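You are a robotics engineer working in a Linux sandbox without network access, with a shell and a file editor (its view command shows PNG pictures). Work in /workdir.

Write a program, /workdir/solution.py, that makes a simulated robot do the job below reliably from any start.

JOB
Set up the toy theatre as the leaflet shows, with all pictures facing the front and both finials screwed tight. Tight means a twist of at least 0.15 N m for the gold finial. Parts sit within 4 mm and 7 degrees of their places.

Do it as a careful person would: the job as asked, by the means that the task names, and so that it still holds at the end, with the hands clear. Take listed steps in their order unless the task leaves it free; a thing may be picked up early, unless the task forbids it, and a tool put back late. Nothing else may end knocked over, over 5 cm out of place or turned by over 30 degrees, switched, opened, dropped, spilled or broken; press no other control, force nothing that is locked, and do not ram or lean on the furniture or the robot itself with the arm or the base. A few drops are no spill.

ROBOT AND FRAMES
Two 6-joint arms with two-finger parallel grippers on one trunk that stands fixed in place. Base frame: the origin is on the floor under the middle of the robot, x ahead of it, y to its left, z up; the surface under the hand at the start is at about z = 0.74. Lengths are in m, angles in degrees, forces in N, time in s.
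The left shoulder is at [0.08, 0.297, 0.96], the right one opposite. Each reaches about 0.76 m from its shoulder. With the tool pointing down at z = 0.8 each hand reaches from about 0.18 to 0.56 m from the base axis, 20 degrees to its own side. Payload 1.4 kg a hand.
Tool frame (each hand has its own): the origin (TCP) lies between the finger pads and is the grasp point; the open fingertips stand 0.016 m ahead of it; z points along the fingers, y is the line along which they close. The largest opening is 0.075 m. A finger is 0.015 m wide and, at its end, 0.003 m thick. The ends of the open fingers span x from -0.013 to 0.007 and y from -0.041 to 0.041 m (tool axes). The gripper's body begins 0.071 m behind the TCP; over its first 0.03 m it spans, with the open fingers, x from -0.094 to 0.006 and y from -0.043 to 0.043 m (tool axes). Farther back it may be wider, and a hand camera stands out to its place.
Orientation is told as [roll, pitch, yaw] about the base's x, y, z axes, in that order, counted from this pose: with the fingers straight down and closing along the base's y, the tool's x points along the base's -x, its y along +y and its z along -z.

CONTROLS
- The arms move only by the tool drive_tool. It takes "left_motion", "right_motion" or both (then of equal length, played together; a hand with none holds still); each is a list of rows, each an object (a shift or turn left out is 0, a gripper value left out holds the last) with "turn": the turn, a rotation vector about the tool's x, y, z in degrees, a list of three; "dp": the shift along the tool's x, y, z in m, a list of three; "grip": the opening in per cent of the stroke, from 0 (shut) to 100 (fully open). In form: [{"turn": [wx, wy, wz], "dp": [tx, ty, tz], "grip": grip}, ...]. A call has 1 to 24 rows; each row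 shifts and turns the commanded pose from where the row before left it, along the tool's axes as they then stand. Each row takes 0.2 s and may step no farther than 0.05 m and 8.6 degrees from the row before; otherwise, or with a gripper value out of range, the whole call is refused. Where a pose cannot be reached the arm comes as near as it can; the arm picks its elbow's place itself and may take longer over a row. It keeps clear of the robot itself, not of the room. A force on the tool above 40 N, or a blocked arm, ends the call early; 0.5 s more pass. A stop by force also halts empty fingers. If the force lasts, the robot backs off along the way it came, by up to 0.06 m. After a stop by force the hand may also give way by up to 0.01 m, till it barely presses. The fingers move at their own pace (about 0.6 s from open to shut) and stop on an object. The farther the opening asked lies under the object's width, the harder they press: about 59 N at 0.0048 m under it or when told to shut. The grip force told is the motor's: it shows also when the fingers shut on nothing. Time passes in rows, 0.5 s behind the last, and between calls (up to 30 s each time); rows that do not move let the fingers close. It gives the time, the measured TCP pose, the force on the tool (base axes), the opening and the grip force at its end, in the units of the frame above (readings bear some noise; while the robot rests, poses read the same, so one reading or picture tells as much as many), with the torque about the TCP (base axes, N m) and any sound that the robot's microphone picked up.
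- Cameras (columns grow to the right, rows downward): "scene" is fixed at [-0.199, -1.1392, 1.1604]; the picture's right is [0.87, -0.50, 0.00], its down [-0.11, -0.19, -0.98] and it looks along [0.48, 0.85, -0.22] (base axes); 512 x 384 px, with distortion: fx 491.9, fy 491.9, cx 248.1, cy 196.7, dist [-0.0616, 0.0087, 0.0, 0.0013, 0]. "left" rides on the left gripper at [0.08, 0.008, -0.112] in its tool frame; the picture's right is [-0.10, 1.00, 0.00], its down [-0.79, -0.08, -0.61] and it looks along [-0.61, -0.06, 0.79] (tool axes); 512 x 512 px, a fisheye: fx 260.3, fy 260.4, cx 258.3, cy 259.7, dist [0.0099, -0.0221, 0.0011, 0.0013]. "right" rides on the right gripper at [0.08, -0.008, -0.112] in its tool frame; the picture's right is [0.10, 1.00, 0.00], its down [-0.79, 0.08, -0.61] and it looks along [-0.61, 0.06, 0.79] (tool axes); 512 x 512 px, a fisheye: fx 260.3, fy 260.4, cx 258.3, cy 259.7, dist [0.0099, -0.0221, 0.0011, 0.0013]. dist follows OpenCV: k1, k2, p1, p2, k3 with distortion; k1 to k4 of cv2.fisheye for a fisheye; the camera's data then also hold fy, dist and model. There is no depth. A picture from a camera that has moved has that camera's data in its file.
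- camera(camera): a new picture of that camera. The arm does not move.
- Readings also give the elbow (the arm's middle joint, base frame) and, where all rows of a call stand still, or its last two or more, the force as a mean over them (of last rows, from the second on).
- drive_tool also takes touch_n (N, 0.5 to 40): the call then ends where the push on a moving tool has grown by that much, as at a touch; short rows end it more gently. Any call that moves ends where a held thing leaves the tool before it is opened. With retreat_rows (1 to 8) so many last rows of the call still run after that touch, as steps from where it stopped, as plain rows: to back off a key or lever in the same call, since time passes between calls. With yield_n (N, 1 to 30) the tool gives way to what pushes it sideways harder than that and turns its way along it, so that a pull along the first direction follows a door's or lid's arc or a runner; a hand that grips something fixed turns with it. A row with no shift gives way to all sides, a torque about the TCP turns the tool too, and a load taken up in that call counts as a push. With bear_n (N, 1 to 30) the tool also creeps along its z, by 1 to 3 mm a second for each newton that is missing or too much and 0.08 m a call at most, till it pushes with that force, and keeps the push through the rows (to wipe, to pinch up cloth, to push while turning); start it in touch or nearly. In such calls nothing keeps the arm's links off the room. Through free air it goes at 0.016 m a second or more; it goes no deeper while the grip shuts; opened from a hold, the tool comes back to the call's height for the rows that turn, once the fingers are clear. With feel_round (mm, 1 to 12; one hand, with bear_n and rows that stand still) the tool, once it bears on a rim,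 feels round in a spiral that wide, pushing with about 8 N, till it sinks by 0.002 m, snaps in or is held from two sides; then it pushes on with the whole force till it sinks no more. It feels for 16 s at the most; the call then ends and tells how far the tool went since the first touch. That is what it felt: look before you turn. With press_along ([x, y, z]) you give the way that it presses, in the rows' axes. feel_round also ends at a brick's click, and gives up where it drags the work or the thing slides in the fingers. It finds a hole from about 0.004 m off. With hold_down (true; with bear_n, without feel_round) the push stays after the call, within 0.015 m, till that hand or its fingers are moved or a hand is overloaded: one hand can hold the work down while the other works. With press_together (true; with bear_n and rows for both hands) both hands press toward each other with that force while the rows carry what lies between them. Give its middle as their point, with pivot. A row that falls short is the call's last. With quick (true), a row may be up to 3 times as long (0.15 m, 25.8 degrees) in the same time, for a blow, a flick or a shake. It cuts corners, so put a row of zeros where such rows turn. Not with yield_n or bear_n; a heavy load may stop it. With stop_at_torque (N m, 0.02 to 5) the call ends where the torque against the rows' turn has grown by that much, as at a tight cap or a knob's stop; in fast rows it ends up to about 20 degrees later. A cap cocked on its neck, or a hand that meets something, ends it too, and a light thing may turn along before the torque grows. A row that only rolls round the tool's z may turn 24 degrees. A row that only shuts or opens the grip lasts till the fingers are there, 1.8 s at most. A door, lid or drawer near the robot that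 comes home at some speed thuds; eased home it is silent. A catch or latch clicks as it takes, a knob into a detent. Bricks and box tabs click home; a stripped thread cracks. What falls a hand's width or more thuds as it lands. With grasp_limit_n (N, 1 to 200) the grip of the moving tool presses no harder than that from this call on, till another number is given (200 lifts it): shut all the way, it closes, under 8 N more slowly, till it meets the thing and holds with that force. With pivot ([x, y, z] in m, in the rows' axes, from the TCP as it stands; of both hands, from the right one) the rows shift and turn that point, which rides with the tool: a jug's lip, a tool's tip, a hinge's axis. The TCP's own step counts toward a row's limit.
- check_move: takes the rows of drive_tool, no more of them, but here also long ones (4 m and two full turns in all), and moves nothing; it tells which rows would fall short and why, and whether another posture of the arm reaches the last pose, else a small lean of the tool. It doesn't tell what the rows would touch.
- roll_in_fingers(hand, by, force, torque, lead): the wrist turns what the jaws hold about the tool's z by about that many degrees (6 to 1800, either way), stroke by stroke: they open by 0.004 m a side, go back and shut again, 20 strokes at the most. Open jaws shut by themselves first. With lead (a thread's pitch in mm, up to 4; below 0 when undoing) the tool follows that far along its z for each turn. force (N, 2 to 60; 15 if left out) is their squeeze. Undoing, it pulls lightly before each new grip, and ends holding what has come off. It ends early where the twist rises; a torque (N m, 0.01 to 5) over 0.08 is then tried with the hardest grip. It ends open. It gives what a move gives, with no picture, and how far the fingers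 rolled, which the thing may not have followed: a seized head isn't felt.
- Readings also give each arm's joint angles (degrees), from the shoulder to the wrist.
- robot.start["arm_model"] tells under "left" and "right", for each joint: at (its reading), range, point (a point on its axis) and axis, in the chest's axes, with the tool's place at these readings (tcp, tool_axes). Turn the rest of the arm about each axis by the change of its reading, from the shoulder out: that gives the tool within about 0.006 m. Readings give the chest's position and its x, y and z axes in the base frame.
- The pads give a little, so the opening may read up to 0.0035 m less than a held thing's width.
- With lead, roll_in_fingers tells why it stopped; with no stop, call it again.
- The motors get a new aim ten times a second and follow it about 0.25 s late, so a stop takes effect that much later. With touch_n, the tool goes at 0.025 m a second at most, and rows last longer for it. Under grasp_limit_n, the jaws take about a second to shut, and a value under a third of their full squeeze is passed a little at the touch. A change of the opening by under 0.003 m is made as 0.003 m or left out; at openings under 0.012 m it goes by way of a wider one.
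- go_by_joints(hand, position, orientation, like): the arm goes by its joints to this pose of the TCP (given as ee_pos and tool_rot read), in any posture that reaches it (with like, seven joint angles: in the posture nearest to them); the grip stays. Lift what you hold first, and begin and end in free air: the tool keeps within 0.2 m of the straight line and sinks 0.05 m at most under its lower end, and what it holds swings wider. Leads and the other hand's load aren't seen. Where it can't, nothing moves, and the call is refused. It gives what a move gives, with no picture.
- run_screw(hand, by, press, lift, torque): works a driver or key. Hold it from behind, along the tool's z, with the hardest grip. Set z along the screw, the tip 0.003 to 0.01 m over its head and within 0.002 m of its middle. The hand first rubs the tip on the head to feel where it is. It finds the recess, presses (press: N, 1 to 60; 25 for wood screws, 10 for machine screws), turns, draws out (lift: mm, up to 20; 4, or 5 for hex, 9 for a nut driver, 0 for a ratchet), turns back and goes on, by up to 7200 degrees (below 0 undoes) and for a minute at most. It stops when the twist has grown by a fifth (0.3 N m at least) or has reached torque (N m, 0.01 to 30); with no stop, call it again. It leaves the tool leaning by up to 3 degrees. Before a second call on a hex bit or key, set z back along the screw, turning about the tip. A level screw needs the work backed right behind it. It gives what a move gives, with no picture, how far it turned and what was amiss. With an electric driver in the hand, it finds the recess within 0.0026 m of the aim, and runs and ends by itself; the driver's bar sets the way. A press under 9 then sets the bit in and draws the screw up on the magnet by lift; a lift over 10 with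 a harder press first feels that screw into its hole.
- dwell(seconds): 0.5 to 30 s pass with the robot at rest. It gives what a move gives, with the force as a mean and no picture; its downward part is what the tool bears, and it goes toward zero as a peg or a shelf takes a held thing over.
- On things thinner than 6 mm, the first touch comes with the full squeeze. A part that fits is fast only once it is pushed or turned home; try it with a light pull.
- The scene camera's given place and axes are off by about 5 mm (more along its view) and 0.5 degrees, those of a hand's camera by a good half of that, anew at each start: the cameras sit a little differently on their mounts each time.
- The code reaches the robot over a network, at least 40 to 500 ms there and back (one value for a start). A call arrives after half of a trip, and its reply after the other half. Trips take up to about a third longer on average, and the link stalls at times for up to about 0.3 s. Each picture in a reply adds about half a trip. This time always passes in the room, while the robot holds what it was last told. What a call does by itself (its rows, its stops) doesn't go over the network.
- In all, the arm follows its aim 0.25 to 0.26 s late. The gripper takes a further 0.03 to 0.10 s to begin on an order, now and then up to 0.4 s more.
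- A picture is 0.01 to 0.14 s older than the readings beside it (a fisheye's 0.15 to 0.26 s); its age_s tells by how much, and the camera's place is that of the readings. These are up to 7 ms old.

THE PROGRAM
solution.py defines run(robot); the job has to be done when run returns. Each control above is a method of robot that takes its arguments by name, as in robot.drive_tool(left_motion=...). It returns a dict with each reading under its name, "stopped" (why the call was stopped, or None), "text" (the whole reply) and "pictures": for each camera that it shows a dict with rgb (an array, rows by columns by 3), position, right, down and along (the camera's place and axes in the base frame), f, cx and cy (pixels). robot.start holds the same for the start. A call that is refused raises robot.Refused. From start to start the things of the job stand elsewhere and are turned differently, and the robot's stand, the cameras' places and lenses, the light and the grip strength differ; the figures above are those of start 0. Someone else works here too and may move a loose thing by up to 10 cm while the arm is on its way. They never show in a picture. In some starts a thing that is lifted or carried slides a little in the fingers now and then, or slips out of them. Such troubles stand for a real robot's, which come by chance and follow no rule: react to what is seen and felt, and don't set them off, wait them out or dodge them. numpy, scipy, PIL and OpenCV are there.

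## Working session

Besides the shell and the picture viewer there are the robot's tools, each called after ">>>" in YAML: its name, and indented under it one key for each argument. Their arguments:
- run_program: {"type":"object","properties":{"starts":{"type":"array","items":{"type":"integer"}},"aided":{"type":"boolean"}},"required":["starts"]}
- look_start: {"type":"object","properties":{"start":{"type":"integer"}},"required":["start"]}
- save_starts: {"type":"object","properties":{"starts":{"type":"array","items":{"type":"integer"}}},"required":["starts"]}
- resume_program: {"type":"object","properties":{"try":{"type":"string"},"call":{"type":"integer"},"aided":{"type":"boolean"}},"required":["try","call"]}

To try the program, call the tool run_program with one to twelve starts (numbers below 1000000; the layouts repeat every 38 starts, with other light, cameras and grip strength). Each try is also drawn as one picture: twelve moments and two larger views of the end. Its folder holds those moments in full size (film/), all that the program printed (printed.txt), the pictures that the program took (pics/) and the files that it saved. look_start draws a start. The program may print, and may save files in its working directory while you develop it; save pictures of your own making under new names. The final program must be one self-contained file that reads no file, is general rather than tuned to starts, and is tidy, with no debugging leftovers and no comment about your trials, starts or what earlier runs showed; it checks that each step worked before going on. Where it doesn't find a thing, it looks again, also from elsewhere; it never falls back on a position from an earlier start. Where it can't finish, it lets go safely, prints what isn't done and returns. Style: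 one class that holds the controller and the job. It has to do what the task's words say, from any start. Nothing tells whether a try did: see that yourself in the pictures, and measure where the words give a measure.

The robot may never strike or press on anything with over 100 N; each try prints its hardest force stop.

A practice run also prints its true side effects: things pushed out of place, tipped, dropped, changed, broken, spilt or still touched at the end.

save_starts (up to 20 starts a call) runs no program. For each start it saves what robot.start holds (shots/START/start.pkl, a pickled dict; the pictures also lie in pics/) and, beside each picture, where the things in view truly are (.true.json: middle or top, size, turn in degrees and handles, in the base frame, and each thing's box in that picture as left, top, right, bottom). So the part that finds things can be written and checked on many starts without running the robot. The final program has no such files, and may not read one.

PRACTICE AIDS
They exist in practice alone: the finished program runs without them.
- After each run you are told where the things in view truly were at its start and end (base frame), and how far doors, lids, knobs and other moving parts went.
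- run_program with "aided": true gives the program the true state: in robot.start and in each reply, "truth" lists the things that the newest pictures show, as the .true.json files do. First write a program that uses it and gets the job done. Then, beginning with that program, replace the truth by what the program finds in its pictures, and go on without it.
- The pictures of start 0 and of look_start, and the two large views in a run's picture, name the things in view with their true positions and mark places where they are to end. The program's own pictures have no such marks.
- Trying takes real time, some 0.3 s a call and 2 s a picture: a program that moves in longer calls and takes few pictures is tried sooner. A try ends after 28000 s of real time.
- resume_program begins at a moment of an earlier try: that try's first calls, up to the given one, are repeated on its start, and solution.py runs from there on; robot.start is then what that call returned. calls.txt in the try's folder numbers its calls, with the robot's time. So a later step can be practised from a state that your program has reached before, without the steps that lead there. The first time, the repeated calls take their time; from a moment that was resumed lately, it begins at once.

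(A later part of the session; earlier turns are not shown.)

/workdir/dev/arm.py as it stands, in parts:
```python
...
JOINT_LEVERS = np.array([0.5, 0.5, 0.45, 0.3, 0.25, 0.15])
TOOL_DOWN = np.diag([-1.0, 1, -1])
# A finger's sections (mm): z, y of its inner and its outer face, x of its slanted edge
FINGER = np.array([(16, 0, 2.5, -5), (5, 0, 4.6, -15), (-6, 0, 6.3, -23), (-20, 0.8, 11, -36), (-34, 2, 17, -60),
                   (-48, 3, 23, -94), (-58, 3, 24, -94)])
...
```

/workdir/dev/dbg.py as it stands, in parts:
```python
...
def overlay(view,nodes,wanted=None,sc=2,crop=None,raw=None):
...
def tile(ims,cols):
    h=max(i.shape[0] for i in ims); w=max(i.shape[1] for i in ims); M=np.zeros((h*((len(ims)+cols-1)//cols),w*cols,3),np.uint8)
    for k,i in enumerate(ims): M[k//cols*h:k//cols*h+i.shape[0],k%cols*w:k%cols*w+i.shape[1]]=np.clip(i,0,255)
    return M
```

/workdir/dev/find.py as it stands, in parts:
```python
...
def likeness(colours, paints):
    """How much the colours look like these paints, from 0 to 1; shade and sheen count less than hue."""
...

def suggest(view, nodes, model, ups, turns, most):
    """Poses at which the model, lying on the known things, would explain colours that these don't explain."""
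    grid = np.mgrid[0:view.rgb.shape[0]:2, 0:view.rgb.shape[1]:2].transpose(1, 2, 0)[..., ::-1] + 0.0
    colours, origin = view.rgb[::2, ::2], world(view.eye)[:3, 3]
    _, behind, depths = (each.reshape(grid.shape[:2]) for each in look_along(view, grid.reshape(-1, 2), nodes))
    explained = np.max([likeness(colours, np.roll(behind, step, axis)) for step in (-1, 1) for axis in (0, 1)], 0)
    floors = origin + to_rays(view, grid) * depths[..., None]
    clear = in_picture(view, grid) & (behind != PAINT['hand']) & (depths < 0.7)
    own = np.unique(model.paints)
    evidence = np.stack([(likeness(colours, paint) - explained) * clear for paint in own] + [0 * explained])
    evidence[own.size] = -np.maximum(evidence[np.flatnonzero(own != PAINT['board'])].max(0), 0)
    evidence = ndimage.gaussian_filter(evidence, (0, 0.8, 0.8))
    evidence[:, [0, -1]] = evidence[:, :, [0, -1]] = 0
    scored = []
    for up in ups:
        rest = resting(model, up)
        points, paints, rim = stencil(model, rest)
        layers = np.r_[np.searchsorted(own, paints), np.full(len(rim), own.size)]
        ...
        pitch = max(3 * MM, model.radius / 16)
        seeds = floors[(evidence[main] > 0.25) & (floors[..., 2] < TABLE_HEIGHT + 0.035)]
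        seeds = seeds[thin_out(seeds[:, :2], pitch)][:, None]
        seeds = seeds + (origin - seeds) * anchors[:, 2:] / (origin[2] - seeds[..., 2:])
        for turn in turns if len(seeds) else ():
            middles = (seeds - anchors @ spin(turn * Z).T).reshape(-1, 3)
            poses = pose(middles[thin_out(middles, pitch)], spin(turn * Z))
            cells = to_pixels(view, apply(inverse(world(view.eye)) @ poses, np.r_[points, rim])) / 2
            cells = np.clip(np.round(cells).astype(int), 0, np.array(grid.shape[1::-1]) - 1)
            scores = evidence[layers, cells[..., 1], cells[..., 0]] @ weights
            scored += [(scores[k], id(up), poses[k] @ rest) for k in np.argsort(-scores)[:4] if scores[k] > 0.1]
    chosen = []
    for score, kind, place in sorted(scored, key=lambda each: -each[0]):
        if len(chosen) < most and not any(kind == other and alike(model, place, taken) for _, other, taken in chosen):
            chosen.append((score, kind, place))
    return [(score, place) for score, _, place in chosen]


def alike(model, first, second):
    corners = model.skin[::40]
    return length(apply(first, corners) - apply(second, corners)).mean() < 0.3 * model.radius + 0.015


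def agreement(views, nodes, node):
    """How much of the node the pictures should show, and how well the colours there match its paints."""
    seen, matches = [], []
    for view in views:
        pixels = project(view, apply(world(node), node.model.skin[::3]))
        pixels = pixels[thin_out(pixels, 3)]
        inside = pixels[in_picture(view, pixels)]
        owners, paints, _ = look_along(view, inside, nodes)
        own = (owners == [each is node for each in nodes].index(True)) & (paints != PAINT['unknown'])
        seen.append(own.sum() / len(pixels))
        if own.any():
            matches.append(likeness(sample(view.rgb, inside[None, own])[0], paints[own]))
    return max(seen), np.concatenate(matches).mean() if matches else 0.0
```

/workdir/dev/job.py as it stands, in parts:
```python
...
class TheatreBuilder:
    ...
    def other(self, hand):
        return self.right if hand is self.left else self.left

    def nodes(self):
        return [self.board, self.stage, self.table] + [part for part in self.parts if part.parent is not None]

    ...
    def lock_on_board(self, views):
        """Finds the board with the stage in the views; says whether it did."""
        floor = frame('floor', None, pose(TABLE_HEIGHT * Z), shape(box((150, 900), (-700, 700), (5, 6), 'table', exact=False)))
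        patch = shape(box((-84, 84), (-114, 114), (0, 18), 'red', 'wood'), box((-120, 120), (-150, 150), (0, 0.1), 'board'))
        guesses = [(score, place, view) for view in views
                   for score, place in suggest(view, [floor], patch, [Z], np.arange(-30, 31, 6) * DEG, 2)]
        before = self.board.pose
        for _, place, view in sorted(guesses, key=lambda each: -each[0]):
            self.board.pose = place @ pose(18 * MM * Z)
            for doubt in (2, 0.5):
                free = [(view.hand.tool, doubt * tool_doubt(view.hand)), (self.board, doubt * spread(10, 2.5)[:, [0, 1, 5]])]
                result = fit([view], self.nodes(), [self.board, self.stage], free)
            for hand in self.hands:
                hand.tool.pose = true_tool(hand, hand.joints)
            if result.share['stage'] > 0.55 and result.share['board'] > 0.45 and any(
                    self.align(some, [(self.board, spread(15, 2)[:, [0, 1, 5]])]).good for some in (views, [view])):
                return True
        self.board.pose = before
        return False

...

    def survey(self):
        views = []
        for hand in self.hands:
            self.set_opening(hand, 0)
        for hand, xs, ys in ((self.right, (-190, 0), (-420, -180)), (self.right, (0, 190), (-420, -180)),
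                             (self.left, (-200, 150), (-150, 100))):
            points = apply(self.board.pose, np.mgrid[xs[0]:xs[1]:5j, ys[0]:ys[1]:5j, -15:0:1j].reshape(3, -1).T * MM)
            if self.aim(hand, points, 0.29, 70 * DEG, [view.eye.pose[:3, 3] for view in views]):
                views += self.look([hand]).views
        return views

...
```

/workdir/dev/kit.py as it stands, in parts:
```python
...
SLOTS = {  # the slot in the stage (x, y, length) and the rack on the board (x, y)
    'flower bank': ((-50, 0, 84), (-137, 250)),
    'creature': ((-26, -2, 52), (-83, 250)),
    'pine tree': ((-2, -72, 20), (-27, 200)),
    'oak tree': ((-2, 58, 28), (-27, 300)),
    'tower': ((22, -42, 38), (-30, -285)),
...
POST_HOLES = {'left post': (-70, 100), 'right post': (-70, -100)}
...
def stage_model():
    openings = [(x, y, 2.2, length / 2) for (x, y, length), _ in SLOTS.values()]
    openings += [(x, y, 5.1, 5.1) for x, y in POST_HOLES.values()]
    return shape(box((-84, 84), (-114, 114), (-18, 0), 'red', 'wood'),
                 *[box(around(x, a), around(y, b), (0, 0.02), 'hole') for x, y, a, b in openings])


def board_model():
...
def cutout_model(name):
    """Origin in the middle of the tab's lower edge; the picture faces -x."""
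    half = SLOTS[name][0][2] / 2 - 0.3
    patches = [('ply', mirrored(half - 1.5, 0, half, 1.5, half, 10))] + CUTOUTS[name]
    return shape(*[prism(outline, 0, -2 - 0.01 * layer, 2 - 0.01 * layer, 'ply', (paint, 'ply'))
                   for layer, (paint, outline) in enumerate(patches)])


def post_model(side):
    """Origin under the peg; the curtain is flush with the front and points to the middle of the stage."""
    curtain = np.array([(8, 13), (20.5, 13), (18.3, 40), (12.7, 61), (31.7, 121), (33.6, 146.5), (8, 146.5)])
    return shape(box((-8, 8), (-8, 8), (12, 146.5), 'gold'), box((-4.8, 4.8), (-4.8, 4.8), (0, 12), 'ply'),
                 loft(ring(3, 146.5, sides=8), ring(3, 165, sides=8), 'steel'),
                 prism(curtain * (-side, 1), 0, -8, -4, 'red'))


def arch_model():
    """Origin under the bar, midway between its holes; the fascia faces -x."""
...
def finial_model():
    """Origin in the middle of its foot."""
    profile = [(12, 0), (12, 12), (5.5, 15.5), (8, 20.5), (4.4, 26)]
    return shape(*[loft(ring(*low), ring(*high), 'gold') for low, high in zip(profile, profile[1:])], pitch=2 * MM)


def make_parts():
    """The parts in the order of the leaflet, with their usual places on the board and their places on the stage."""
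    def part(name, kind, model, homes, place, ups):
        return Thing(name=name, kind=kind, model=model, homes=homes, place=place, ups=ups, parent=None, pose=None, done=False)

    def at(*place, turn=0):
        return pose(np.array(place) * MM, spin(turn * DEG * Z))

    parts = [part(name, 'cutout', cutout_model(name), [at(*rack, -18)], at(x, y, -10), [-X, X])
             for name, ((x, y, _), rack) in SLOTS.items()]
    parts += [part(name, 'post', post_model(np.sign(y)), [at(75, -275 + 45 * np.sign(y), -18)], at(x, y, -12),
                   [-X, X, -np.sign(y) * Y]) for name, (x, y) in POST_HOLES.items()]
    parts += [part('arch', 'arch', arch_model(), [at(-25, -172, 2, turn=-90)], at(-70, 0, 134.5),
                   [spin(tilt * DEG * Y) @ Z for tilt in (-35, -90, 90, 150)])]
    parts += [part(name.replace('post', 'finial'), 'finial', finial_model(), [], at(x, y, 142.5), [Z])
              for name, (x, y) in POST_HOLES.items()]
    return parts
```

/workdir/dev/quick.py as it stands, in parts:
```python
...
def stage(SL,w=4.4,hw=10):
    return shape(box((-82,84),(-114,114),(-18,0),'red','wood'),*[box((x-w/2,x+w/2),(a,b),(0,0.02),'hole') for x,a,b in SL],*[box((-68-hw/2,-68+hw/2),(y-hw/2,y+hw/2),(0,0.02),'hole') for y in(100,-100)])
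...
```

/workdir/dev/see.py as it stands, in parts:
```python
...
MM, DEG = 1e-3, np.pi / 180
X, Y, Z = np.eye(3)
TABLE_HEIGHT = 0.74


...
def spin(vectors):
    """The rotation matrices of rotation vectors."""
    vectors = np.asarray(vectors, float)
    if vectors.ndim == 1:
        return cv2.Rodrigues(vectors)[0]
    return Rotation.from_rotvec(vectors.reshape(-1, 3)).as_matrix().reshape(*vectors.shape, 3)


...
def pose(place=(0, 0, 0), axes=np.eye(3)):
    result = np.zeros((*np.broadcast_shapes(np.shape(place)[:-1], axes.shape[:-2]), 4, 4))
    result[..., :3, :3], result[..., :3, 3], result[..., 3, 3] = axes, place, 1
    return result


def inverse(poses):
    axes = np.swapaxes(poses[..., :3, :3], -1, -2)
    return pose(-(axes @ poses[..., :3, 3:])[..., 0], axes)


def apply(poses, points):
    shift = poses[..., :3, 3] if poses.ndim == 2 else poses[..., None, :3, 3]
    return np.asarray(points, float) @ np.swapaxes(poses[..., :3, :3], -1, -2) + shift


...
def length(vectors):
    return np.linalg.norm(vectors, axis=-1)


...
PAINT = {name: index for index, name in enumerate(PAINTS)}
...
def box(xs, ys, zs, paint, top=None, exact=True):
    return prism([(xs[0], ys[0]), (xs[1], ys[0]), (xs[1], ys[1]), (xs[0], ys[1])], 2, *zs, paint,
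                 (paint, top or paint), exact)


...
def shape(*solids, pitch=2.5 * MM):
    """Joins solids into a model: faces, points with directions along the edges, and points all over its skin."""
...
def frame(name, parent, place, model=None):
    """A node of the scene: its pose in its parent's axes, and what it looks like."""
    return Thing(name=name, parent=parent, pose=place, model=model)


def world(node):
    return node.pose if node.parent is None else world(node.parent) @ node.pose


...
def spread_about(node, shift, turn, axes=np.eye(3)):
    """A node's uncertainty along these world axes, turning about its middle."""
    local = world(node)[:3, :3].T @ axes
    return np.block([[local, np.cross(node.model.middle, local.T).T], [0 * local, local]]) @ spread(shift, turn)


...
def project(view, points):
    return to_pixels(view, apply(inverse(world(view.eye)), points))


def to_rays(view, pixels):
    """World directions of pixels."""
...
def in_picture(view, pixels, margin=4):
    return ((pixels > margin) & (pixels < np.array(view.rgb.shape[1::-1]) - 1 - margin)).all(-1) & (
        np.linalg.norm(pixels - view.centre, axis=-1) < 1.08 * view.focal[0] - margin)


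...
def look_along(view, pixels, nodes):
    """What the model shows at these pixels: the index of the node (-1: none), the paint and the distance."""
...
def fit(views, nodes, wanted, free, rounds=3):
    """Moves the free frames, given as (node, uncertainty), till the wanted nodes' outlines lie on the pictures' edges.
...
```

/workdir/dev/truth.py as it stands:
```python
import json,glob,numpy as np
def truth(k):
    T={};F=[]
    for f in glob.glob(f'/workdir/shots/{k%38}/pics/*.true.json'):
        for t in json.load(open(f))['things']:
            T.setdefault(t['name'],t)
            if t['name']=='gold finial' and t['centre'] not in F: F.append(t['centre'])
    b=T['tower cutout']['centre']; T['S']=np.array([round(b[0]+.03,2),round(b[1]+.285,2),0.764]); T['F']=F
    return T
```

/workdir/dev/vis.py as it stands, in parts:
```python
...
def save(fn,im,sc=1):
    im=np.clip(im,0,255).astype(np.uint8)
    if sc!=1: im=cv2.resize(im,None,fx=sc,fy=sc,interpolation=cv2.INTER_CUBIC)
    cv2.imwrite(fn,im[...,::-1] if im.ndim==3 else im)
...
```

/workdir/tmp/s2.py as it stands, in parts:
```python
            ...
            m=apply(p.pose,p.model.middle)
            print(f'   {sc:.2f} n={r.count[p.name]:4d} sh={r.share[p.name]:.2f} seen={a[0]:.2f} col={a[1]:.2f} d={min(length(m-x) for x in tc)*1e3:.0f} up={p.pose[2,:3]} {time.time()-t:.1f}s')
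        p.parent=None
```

```bash
cd /workdir && python - <<'E'
p='/workdir/dev/find.py'; s=open(p).read()
a=s.index('def suggest('); b=s.index('    own = np.unique(model.paints)')
s=s[:a]+'''def backdrop(view, nodes):
    """The view at half size: its colours, how well the known things explain them, and the points of these that it shows."""
    grid = np.mgrid[0:view.rgb.shape[0]:2, 0:view.rgb.shape[1]:2].transpose(1, 2, 0)[..., ::-1] + 0.0
    colours = view.rgb[::2, ::2]
    _, behind, depths = (each.reshape(grid.shape[:2]) for each in look_along(view, grid.reshape(-1, 2), nodes))
    explained = np.max([likeness(colours, np.roll(behind, step, axis)) for step in (-1, 1) for axis in (0, 1)], 0)
    return Thing(view=view, colours=colours, explained=explained,
                 floors=world(view.eye)[:3, 3] + to_rays(view, grid) * depths[..., None],
                 clear=in_picture(view, grid) & (behind != PAINT['hand']) & (depths < 0.55))


def suggest(back, model, ups, turns, most):
    """Poses at which the model, lying on the known things, would explain colours that these don't explain."""
    view, floors, origin = back.view, back.floors, world(back.view.eye)[:3, 3]
'''+s[b:]
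s=s.replace("np.stack([(likeness(colours, paint) - explained) * clear for paint in own] + [0 * explained])","np.stack([(likeness(back.colours, paint) - back.explained) * back.clear for paint in own] + [0.0 * back.clear])")
s=s.replace("np.array(grid.shape[1::-1]) - 1)\n            scores","np.array(floors.shape[1::-1]) - 1)\n            scores")
s+='''

def weigh(views, nodes, part, place, doubt=1.0):
    """Fits the part to the views from this place on: how well it shows there (about 1 at best), and its pose then."""
    trial = frame(part.name, None, place, part.model)
    for shift, turn, rounds in (((5, 5, 4), (7, 7, 6), 3), (2, 3, 2)):
        result = fit(views, nodes + [trial], [trial], [(trial, doubt * spread_about(trial, shift, turn))], rounds)
        count, share = result.count[part.name], result.share[part.name]
        if share < 0.25:
            return 0.0, trial.pose
    seen, colours = agreement(views, nodes + [trial], trial)
    sunk = max(0, TABLE_HEIGHT - apply(trial.pose, part.model.skin)[:, 2].min())
    return share * count / (count + 8) + 0.5 * colours - 0.5 * max(0, 0.5 - seen) - 25 * sunk, trial.pose


def clash(first, first_place, second, second_place):
    """Whether two parts would fill the same space."""
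    apart = cKDTree(apply(first_place, first.model.skin)).query(apply(second_place, second.model.skin))[0]
    return (apart < 4 * MM).sum() > 0.3 * min(len(first.model.skin), len(second.model.skin))
'''
open(p,'w').write(s)
p='/workdir/dev/job.py'; s=open(p).read()
s=s.replace("suggest(view, [floor], patch","suggest(backdrop(view, [floor]), patch")
a=s.index('    def survey(')
s=s[:a]+'''    def locate(self, parts, views):
        """Puts these parts where the views show them; returns those that they don't show."""
        guesses = {part.name: [self.board.pose @ home for home in part.homes] + [world(part)] * (part.parent is not None)
                   for part in parts}
        for part in parts:
            part.parent = None
        known, offers, missing = self.nodes(), [], list(parts)
        backs = [backdrop(view, known) for view in views]
        for part in parts:
            turns = np.arange(0, 360, 10) * DEG
            places = guesses[part.name] + [place for back in backs for _, place in suggest(back, part.model, part.ups, turns, 4)]
            offers += [(*weigh(views, known, part, place), part) for place in places]
        while offers:
            score, place, part = max(offers, key=lambda offer: offer[0])
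            if score < 0.75:
                break
            part.parent, part.pose = self.board, inverse(self.board.pose) @ place
            missing = [each for each in missing if each is not part]
            offers = [(*weigh(views, self.nodes(), other, there), other) if length(there[:3, 3] - place[:3, 3]) < 0.2
                      and worth > 0.55 else (worth, there, other) for worth, there, other in offers
                      if other is not part and not clash(part, place, other, there)]
        return missing

'''+s[a:]
open(p,'w').write(s)
E
cat > tmp/s4.py <<'E'
import sys,pickle,time,glob; sys.path.insert(0,'/workdir/dev')
from job import *
import job
from dbg import *
from truth import truth
W=[]
def w2(views,nodes,part,place,*a):
    r=weigh(views,nodes,part,place,*a); W.append((part,r)); return r
job.weigh=w2
for f in sys.argv[1:]:
    k=int(f.split('start')[1].split('/')[0]); st=pickle.load(open(f,'rb')); T=truth(k)
    d=TheatreBuilder.__new__(TheatreBuilder); vars(d).update(st); d.parts=make_parts(); d.board.model=board_model(); d.stage.model=stage_model()
    for p in d.parts[:7]: p.parent,p.pose=d.board,p.homes[0]
    t=time.time(); W.clear(); miss=d.locate(d.parts[7:],d.views); s=f'{k} {time.time()-t:.0f}s '
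    for p,tn in zip(d.parts[7:],('left curtain post','right curtain post','theatre arch',None,None)):
        tc=[np.array(T[tn]['centre'])-T['S']] if tn in T else [np.array(c)-T['S'] for c in T['F']] if tn is None else [np.zeros(3)]
        def dist(P): return min(length(apply(P,p.model.middle)-x) for x in tc)*1e3
        al=[(r[0],dist(inverse(d.board.pose)@r[1])) for q,r in W if q is p]
        good=max([a for a,b in al if b<5]+[0]); bad=max([a for a,b in al if b>=12]+[0])
        s+=f'| {p.name} '+(f'd={dist(p.pose):.0f}' if p.parent is not None else 'MISSING')+f' {good:.2f}/{bad:.2f} '
    print(s,flush=True)
    pickle.dump({p.name:p.pose for p in d.parts if p.parent is not None},open(f'/workdir/tmp/lay{k%38}.pkl','wb'))
E
export OMP_NUM_THREADS=1; ls runs/012_*/state_008.pkl | xargs -n6 -P2 python tmp/s4.py
```

```text
33 21s | left post d=3 0.98/0.76 | right post d=23 0.00/0.96 | arch d=1 1.10/0.64 | left finial d=2 1.18/0.61 | right finial d=2 1.18/0.61 
12 25s | left post d=1 1.08/0.92 | right post d=1 0.99/0.00 | arch d=0 1.06/0.82 | left finial d=1 1.21/0.68 | right finial d=1 1.21/0.68 
36 17s | left post d=3 1.17/0.82 | right post d=2 1.06/0.67 | arch d=1 1.07/0.79 | left finial d=2 1.17/0.79 | right finial d=2 1.17/0.80 
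15 19s | left post d=1 1.08/0.82 | right post d=1 1.01/0.94 | arch d=1 1.13/0.78 | left finial d=2 1.16/0.43 | right finial d=2 1.16/0.43 
37 24s | left post d=1 1.00/0.79 | right post d=1 0.91/0.72 | arch d=1 1.10/0.76 | left finial d=2 1.14/0.00 | right finial d=2 1.14/0.00 
17 23s | left post d=1 1.02/0.81 | right post d=2 0.90/0.87 | arch d=0 1.03/0.81 | left finial d=2 1.15/0.64 | right finial d=1 1.15/0.64 
4 17s | left post d=1 1.10/0.79 | right post d=1 1.00/0.86 | arch d=0 0.89/0.83 | left finial d=2 1.18/0.63 | right finial d=2 1.18/0.63 
19 21s | left post MISSING 0.00/0.86 | right post d=1 1.10/0.78 | arch d=1 1.11/0.72 | left finial d=2 1.18/0.71 | right finial d=1 1.18/0.72 
5 15s | left post d=1 1.09/0.64 | right post MISSING 0.00/0.86 | arch d=1 1.14/0.86 | left finial d=2 1.19/0.63 | right finial d=2 1.20/0.63 
7 18s | left post MISSING 0.77/0.00 | right post MISSING 0.00/0.00 | arch d=1 1.10/0.78 | left finial d=2 1.18/0.46 | right finial d=2 1.18/0.46 
25 27s | left post d=1 1.07/0.72 | right post d=1 1.09/0.83 | arch d=1 1.11/0.65 | left finial d=2 1.14/0.61 | right finial d=1 1.14/0.61 
29 19s | left post d=1 1.17/0.71 | right post d=24 0.63/0.90 | arch d=1 1.14/0.79 | left finial d=1 1.16/0.81 | right finial d=1 1.16/0.81 
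```

```bash
cd /workdir && cat > tmp/s5.py <<'E'
import sys,pickle,time,glob; sys.path.insert(0,'/workdir/dev')
from job import *
from dbg import *
ims=[]
for f in sys.argv[1:]:
    k=int(f.split('start')[1].split('/')[0]); st=pickle.load(open(f,'rb'))
    d=TheatreBuilder.__new__(TheatreBuilder); vars(d).update(st); d.parts=make_parts()
    for p in d.parts[:7]: p.parent,p.pose=d.board,p.homes[0]
    L=pickle.load(open(f'/workdir/tmp/lay{k%38}.pkl','rb'))
    for p in d.parts[7:]:
        if p.name in L: p.parent,p.pose=d.board,L[p.name]
    for v in d.views[:2]: ims.append(overlay(v,d.nodes(),[p for p in d.parts[7:] if p.parent is not None],1,(20,0,492,400)))
save('/workdir/tmp/a.png',tile(ims,4))
E
python tmp/s5.py runs/012_start{19,5,7,29}/state_008.pkl
```

```text
(no output)
```

View /workdir/tmp/a.png

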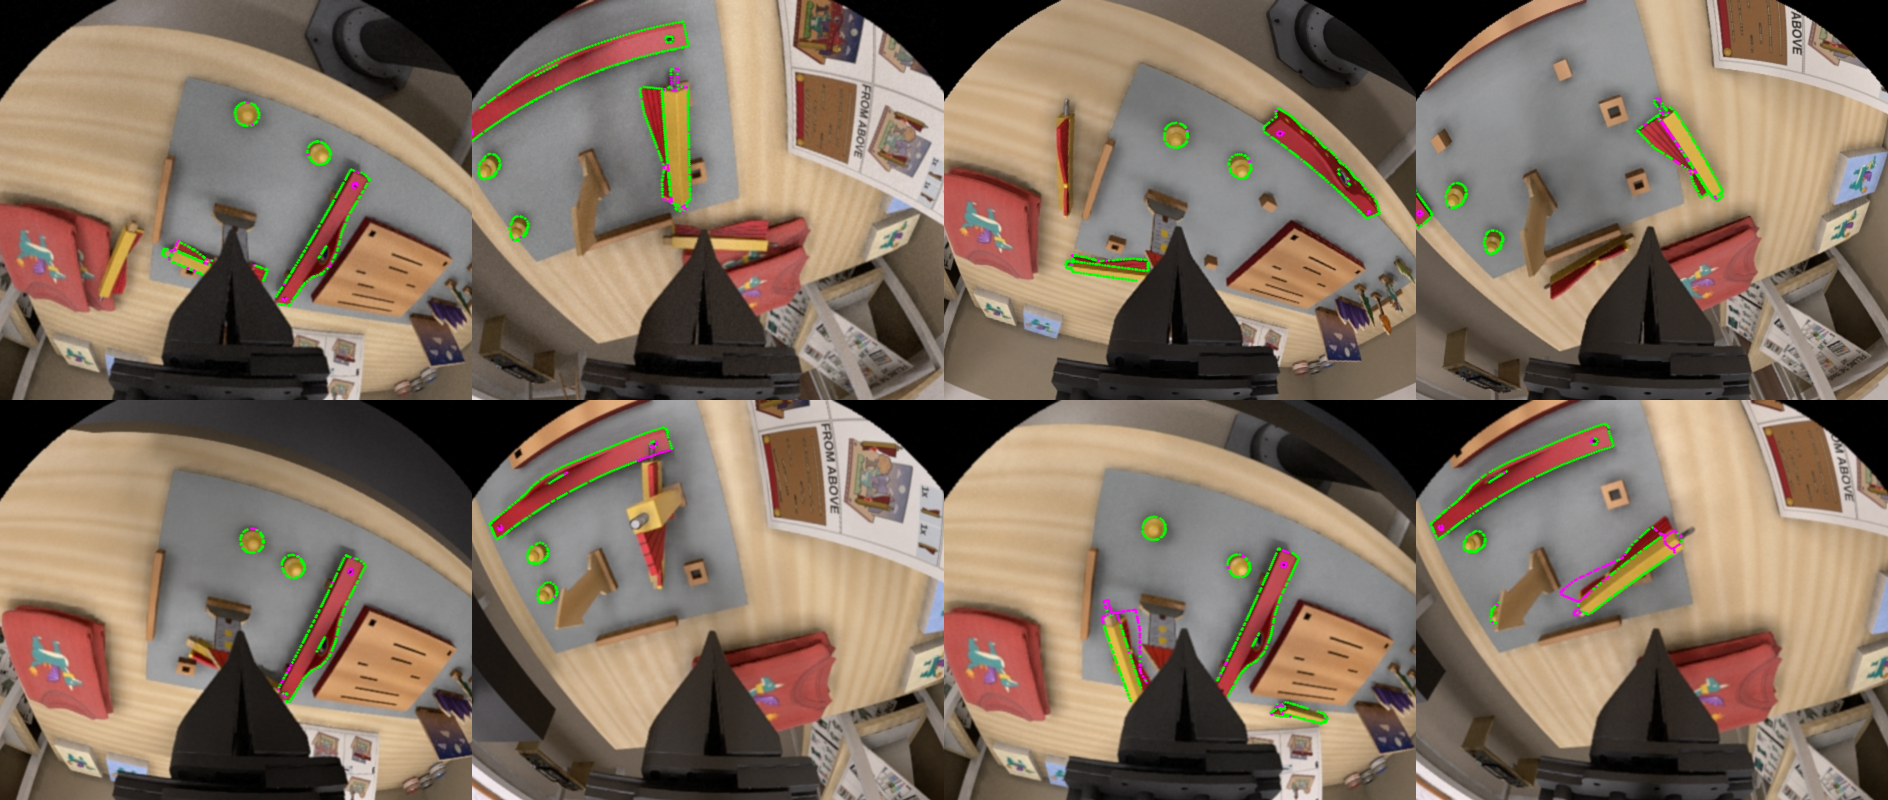

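```bash
cd /workdir && python - <<'E'
p='/workdir/dev/kit.py'; s=open(p).read()
a=s.index('def make_parts')
s=s[:a]+'''def make_parts():
    """The parts in the order of the leaflet.

    Each has its usual places on the board (homes) and its place on the stage. To be searched for, it has a
    shape (guide), the sides on which that can lie (ups), and the turns that it is easily mistaken by (mixups)."""
    def part(name, kind, model, homes, place, ups, guide=None, mixups=()):
        return Thing(name=name, kind=kind, model=model, homes=homes, place=place, ups=ups, guide=guide or model,
                     mixups=[np.eye(4), *mixups], parent=None, pose=None, grips=None, done=False)

    def at(*place, turn=0):
        return pose(np.array(place) * MM, spin(turn * DEG * Z))

    column = shape(box((-8, 8), (-8, 8), (12, 146.5), 'gold'))
    turns = [end @ at(0, 0, 0, turn=turn) for end in (np.eye(4), pose(158.5 * MM * Z, TOOL_DOWN)) for turn in (0, 90, 180, 270)]
    parts = [part(name, 'cutout', cutout_model(name), [at(*rack, -18)], at(x, y, -10), [-X, X])
             for name, ((x, y, _), rack) in SLOTS.items()]
    parts += [part(name, 'post', post_model(np.sign(y)), [at(75, -275 + 45 * np.sign(y), -18)], at(x, y, -12), [X],
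                   column, turns[1:]) for name, (x, y) in POST_HOLES.items()]
    parts += [part('arch', 'arch', arch_model(), [at(-25, -172, 2, turn=-90)], at(-70, 0, 134.5),
                   [spin(tilt * DEG * Y) @ Z for tilt in (-35, -90, 90, 150)])]
    finial = finial_model()
    parts += [part(name.replace('post', 'finial'), 'finial', finial, [], at(x, y, 142.5), [Z])
              for name, (x, y) in POST_HOLES.items()]
    return parts
'''
open(p,'w').write(s)
p='/workdir/dev/arm.py'; s=open(p).read(); s=s.replace("TOOL_DOWN = np.diag([-1.0, 1, -1])\n",""); open(p,'w').write(s)
p='/workdir/dev/see.py'; s=open(p).read(); s=s.replace("TABLE_HEIGHT = 0.74\n","TOOL_DOWN = np.diag([-1.0, 1, -1])\nTABLE_HEIGHT = 0.74\n"); open(p,'w').write(s)
p='/workdir/dev/find.py'; s=open(p).read()
a=s.index('def weigh(')
s=s[:a]+'''def weigh(views, nodes, model, place):
    """Fits the model to the views from this place on: how well it shows there (about 1 at best), and its pose then."""
    trial = frame('trial', None, place, model)
    for shift, turn, rounds in (((5, 5, 4), (7, 7, 6), 3), (2, 3, 2)):
        result = fit(views, nodes + [trial], [trial], [(trial, spread_about(trial, shift, turn))], rounds)
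        count, share = result.count['trial'], result.share['trial']
        if share < 0.2:
            return 0.0, trial.pose
    seen, colours = agreement(views, nodes + [trial], trial)
    sunk = max(0, TABLE_HEIGHT - apply(trial.pose, model.skin)[:, 2].min())
    return share * count / (count + 8) + 0.6 * colours - 0.5 * max(0, 0.5 - seen) - 25 * sunk, trial.pose


def sightings(backs, nodes, guide, ups):
    """The different poses at which the views seem to show the guide, with their scores."""
    views, turns = [back.view for back in backs], np.arange(0, 360, 10) * DEG
    guesses = [guess for back in backs for guess in suggest(back, guide, ups, turns, 5)]
    found = []
    for _, place in sorted(guesses, key=lambda each: -each[0])[:16]:
        if not any(score > 0.9 and alike(guide, place, taken, 0.1) for score, taken in found):
            found.append(weigh(views, nodes, guide, place))
    found.sort(key=lambda each: -each[0])
    return [(score, place) for k, (score, place) in enumerate(found)
            if score > 0.45 and not any(alike(guide, place, taken, 0.1) for _, taken in found[:k])]


def readings_of(views, nodes, part, place):
    """The scores and the poses of the likeliest ways in which the part can be turned at this place."""
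    def colours(trial):
        return agreement(views, nodes + [trial], trial)[1] - 25 * max(0, TABLE_HEIGHT - apply(trial.pose, part.model.skin)[:, 2].min())

    trials = [frame('trial', None, place @ mixup, part.model) for mixup in part.mixups]
    return [weigh(views, nodes, part.model, trial.pose) for trial in sorted(trials, key=colours)[-2:]]


def clash(first, first_place, second, second_place):
    """Whether two parts would fill the same space."""
    apart = cKDTree(apply(first_place, first.model.skin)).query(apply(second_place, second.model.skin))[0]
    return (apart < 4 * MM).sum() > 0.3 * min(len(first.model.skin), len(second.model.skin))
'''
s=s.replace('''def alike(model, first, second):
    corners = model.skin[::40]
    return length(apply(first, corners) - apply(second, corners)).mean() < 0.3 * model.radius + 0.015''','''def alike(model, first, second, within):
    """Whether the model fills the same space at two poses, within this share of its size."""
    apart = cKDTree(apply(first, model.skin)).query(apply(second, model.skin[::8]))[0]
    return np.percentile(apart, 95) < within * (0.3 * model.radius + 0.015)''')
s=s.replace("alike(model, place, taken) for","alike(model, place, taken, 0.5) for")
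open(p,'w').write(s)
p='/workdir/dev/job.py'; s=open(p).read()
a=s.index('    def locate('); b=s.index('    def survey(')
s=s[:a]+'''    def locate(self, parts, views):
        """Puts these parts where the views show them; returns those that they don't show."""
        usual = [(part, self.board.pose @ home) for part in parts for home in part.homes]
        last = [(part.guide, world(part)) for part in parts if part.parent is not None]
        for part in parts:
            part.parent = None
        known, missing = self.nodes(), list(parts)
        backs = [backdrop(view, known) for view in views]
        offers = [(*weigh(views, known, part.model, place), part) for part, place in usual]
        for first in {id(part.guide): part for part in parts}.values():
            seen = [weigh(views, known, guide, place) for guide, place in last if guide is first.guide]
            for _, place in seen + sightings(backs, known, first.guide, first.ups)[:5]:
                offers += [(*reading, part) for part in parts if part.guide is first.guide
                           for reading in readings_of(views, known, part, place)]
        while offers:
            score, place, part = max(offers, key=lambda offer: offer[0])
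            if score < 0.8:
                break
            part.parent, part.pose = self.board, inverse(self.board.pose) @ place
            missing = [each for each in missing if each is not part]
            offers = [(*weigh(views, self.nodes(), other.model, there), other)
                      if worth > 0.55 and length(there[:3, 3] - place[:3, 3]) < part.model.radius + other.model.radius
                      else (worth, there, other) for worth, there, other in offers
                      if other is not part and not clash(part, place, other, there)]
        return missing

'''+s[b:]
open(p,'w').write(s)
E
sed -i 's/def w2(views,nodes,part,place,\*a):/def w2(views,nodes,part,place,*a):/; s/^job.weigh=w2/import find; job.weigh=find.weigh=w2/; s/for q,r in W if q is p\]/for q,r in W if q is p.model]/' tmp/s4.py
export OMP_NUM_THREADS=1; ls runs/012_*/state_008.pkl | xargs -n6 -P2 python tmp/s4.py
```

```text
12 16s | left post d=1 1.12/0.97 | right post d=1 1.05/0.00 | arch d=0 1.10/0.86 | left finial d=1 1.29/0.72 | right finial d=1 1.29/0.72 
33 19s | left post d=1 1.02/0.78 | right post d=23 0.00/1.01 | arch d=1 1.14/0.81 | left finial d=2 1.24/0.67 | right finial d=1 1.24/0.67 
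15 15s | left post d=1 1.12/0.68 | right post MISSING 0.00/0.83 | arch d=1 1.17/0.82 | left finial d=2 1.22/0.60 | right finial d=2 1.22/0.60 
36 14s | left post d=3 1.24/0.87 | right post d=2 1.11/0.63 | arch d=3 1.13/0.79 | left finial d=2 1.24/0.88 | right finial d=2 1.24/0.88 
17 18s | left post d=1 1.07/0.86 | right post d=2 0.95/0.85 | arch d=0 1.08/0.83 | left finial d=2 1.21/0.69 | right finial d=1 1.21/0.69 
37 19s | left post d=1 1.04/0.82 | right post d=1 0.95/0.77 | arch d=1 1.14/0.81 | left finial d=2 1.20/0.50 | right finial d=2 1.20/0.50 
4 14s | left post d=1 1.09/0.84 | right post d=1 1.07/0.83 | arch d=5 0.96/0.66 | left finial d=1 1.24/0.69 | right finial d=2 1.24/0.69 
19 19s | left post d=2 0.97/0.92 | right post d=0 1.15/0.82 | arch d=1 1.16/0.75 | left finial d=2 1.25/0.77 | right finial d=1 1.25/0.77 
5 13s | left post d=1 1.15/0.64 | right post MISSING 0.00/0.90 | arch d=1 1.19/0.91 | left finial d=2 1.26/0.68 | right finial d=2 1.26/0.68 
25 22s | left post d=1 1.12/0.81 | right post d=1 1.14/0.92 | arch d=1 1.16/0.80 | left finial d=2 1.21/0.68 | right finial d=1 1.21/0.68 
7 14s | left post d=1 0.80/0.00 | right post MISSING 0.00/0.00 | arch d=1 1.15/0.83 | left finial d=2 1.24/0.51 | right finial d=2 1.24/0.51 
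29 18s | left post d=1 1.26/0.91 | right post MISSING 0.00/0.78 | arch d=1 1.19/0.84 | left finial d=1 1.22/0.87 | right finial d=1 1.22/0.87 
```

```bash
cd /workdir && cat > tmp/s6.py <<'E'
import sys,pickle,time,glob; sys.path.insert(0,'/workdir/dev')
from job import *
from dbg import *
from truth import truth
ims=[]
for f in sys.argv[1:]:
    k=int(f.split('start')[1].split('/')[0]); st=pickle.load(open(f,'rb')); T=truth(k)
    d=TheatreBuilder.__new__(TheatreBuilder); vars(d).update(st); d.parts=make_parts()
    for p in d.parts[:7]: p.parent,p.pose=d.board,p.homes[0]
    known=d.nodes(); p=d.parts[8]; tc=apply(d.board.pose,np.array(T['right curtain post']['centre'])-T['S'])
    print(k)
    for i,v in enumerate(d.views):
        b=backdrop(v,known)
        for sc,pl in suggest(b,p.guide,p.ups,np.arange(0,180,10)*DEG,5):
            dd=(apply(pl,p.guide.middle)-tc)*1e3
            if length(dd)<60:
                w,P=weigh(d.views,known,p.guide,pl)
                print('  view',i,f'{sc:.2f}',dd,'->',f'{w:.2f}',(apply(P,p.guide.middle)-tc)*1e3,P[2,:3],[round(x[0],2) for x in readings_of(d.views,known,p,P)])
        if i<2:
            c=np.clip(project(v,tc),90,420).astype(int); e=likeness(b.colours,PAINT['gold'])-b.explained
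            ims+= [cv2.resize(v.rgb[c[1]-90:c[1]+90,c[0]-90:c[0]+90],(360,360)), cv2.resize(np.repeat(128+127*e[c[1]//2-45:c[1]//2+45,c[0]//2-45:c[0]//2+45,None],3,2).astype(np.float32),(360,360))]
save('/workdir/tmp/a.png',tile(ims,4))
E
python tmp/s6.py runs/012_start{15,29,5}/state_008.pkl
```

```text
15
  view 0 0.57 [ -5.47  -4.28 -16.  ] -> 0.46 [ -5.29  -6.63 -12.55] [ 1.    0.01 -0.01] [np.float64(0.47), np.float64(1.05)]
  view 0 0.12 [ -8.81   3.47 -16.  ] -> 0.00 [ -8.04   8.16 -14.81] [ 1.    0.03 -0.09] [np.float64(0.54), 0.0]
29
  view 0 0.57 [-12.81 -11.48   8.  ] -> 0.88 [ -8.2  -12.54   7.22] [ 1.   -0.02 -0.02] [np.float64(0.75), np.float64(0.74)]
  view 0 0.56 [ 10.37  -9.66 -10.  ] -> 1.13 [  8.54 -11.07  -7.31] [ 1.   -0.02 -0.  ] [np.float64(0.62), np.float64(0.64)]
  view 0 0.22 [ 0.92  5.06 -4.  ] -> 0.00 [ 0.94  0.89 -0.39] [1.   0.01 0.01] [0.0, np.float64(0.71)]
  view 1 0.67 [ -8.06 -14.71  -4.  ] -> 0.94 [ -2.87 -13.63  -2.13] [ 1.   -0.01  0.05] [0.0, np.float64(0.73)]
  view 1 0.14 [-13.32 -11.28  -4.  ] -> 0.89 [ -7.38 -14.96  -1.52] [ 0.99  0.05 -0.11] [np.float64(0.7), np.float64(0.75)]
5
  view 0 0.14 [ -1.     2.96 -13.  ] -> 0.75 [  2.33   2.23 -11.36] [ 1.   -0.07  0.02] [np.float64(0.34), np.float64(0.99)]
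```

View /workdir/tmp/a.png

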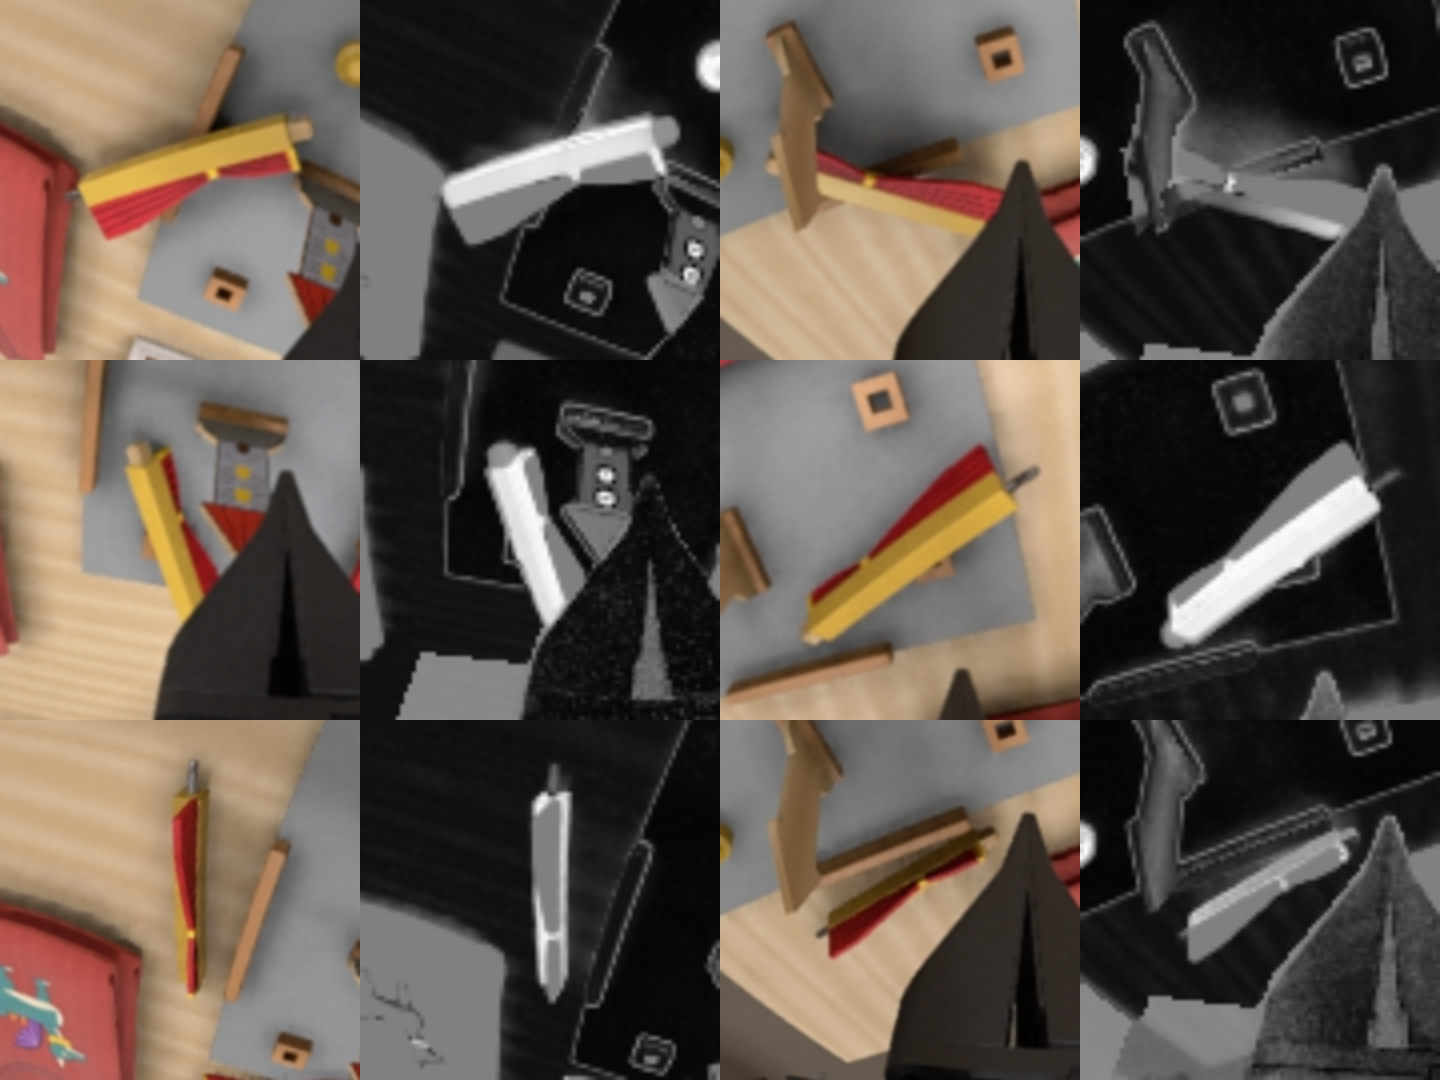

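```bash
cd /workdir && python - <<'E'
p='/workdir/dev/find.py'; s=open(p).read()
s=s.replace('''    """How much of the node the pictures should show, and how well the colours there match its paints."""''','''    """How much of the node the pictures should show, and how well the colours match its paints at each spot."""''')
s=s.replace("seen, matches = [], []","seen, matches = [], [np.zeros(1)]")
s=s.replace("return max(seen), np.concatenate(matches).mean() if matches else 0.0","return max(seen), np.concatenate(matches)")
s=s.replace("0.6 * colours - 0.5","0.6 * colours.mean() - 0.5")
s=s.replace('''        return agreement(views, nodes + [trial], trial)[1] - 25 * max(0, TABLE_HEIGHT - apply(trial.pose, part.model.skin)[:, 2].min())
''','''        return np.sum(np.minimum(agreement(views, nodes + [trial], trial)[1], 0.45) - 0.15)
''')
s=s.replace("sorted(trials, key=colours)[-2:]","sorted(trials, key=colours)[-3:]")
s=s.replace("-each[0])[:16]:","-each[0])[:24]:").replace("if score > 0.45 and not","if score > 0.4 and not")
s=s.replace("for shift, turn, rounds in (((5, 5, 4), (7, 7, 6), 3), (2, 3, 2)):","for shift, turn, rounds in ((6, 8, 3), (2, 4, 2)):")
s=s.replace("guesses = [guess for back in backs for guess in suggest(back, guide, ups, turns, 5)]","guesses = [guess for back in backs for guess in suggest(back, guide, ups, turns, 6)]")
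open(p,'w').write(s)
p='/workdir/dev/kit.py'; s=open(p).read()
s=s.replace("for turn in (0, 90, 180, 270)]","for turn in range(0, 360, 45)]")
open(p,'w').write(s)
p='/workdir/dev/job.py'; s=open(p).read()
s=s.replace("first.ups)[:5]:","first.ups)[:8]:")
open(p,'w').write(s)
E
export OMP_NUM_THREADS=1; ls runs/012_*/state_008.pkl | xargs -n6 -P2 python tmp/s4.py
```

```text
12 18s | left post d=1 1.12/0.97 | right post d=1 1.05/0.44 | arch d=0 1.10/0.83 | left finial d=1 1.27/0.74 | right finial d=1 1.27/0.74 
33 22s | left post d=2 1.03/0.86 | right post d=23 0.00/1.01 | arch d=1 1.14/0.81 | left finial d=2 1.23/0.65 | right finial d=2 1.23/0.65 
15 17s | left post d=1 1.12/0.68 | right post MISSING 0.00/0.96 | arch d=1 1.17/0.83 | left finial d=2 1.23/0.56 | right finial d=2 1.23/0.56 
36 18s | left post d=3 1.22/0.78 | right post d=2 1.13/0.51 | arch d=3 1.11/0.79 | left finial d=2 1.24/0.83 | right finial d=2 1.24/0.83 
17 19s | left post d=1 1.08/0.85 | right post d=1 0.97/0.86 | arch d=0 1.08/0.83 | left finial d=2 1.20/0.48 | right finial d=1 1.20/0.48 
37 21s | left post d=1 1.04/0.82 | right post d=1 0.94/0.77 | arch d=1 1.14/0.80 | left finial d=2 1.18/0.55 | right finial d=2 1.18/0.55 
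19 23s | left post d=2 0.97/0.95 | right post d=1 1.17/0.88 | arch d=1 1.16/0.76 | left finial d=2 1.26/0.77 | right finial d=1 1.26/0.77 
4 19s | left post d=1 1.08/0.84 | right post d=1 1.08/0.87 | arch d=5 0.96/0.70 | left finial d=2 1.25/0.75 | right finial d=1 1.25/0.75 
5 15s | left post d=1 1.10/0.70 | right post d=1 1.00/0.91 | arch d=1 1.19/0.89 | left finial d=2 1.26/0.62 | right finial d=2 1.26/0.62 
25 25s | left post d=1 1.11/0.86 | right post d=1 1.13/0.88 | arch d=1 1.15/0.79 | left finial d=2 1.21/0.71 | right finial d=2 1.21/0.71 
7 18s | left post d=1 0.81/0.49 | right post d=1 0.89/0.52 | arch d=1 1.14/0.84 | left finial d=2 1.22/0.53 | right finial d=2 1.22/0.53 
29 20s | left post d=1 1.24/1.09 | right post d=3 1.23/1.08 | arch d=1 1.18/0.84 | left finial d=1 1.21/0.89 | right finial d=1 1.21/0.89 
```

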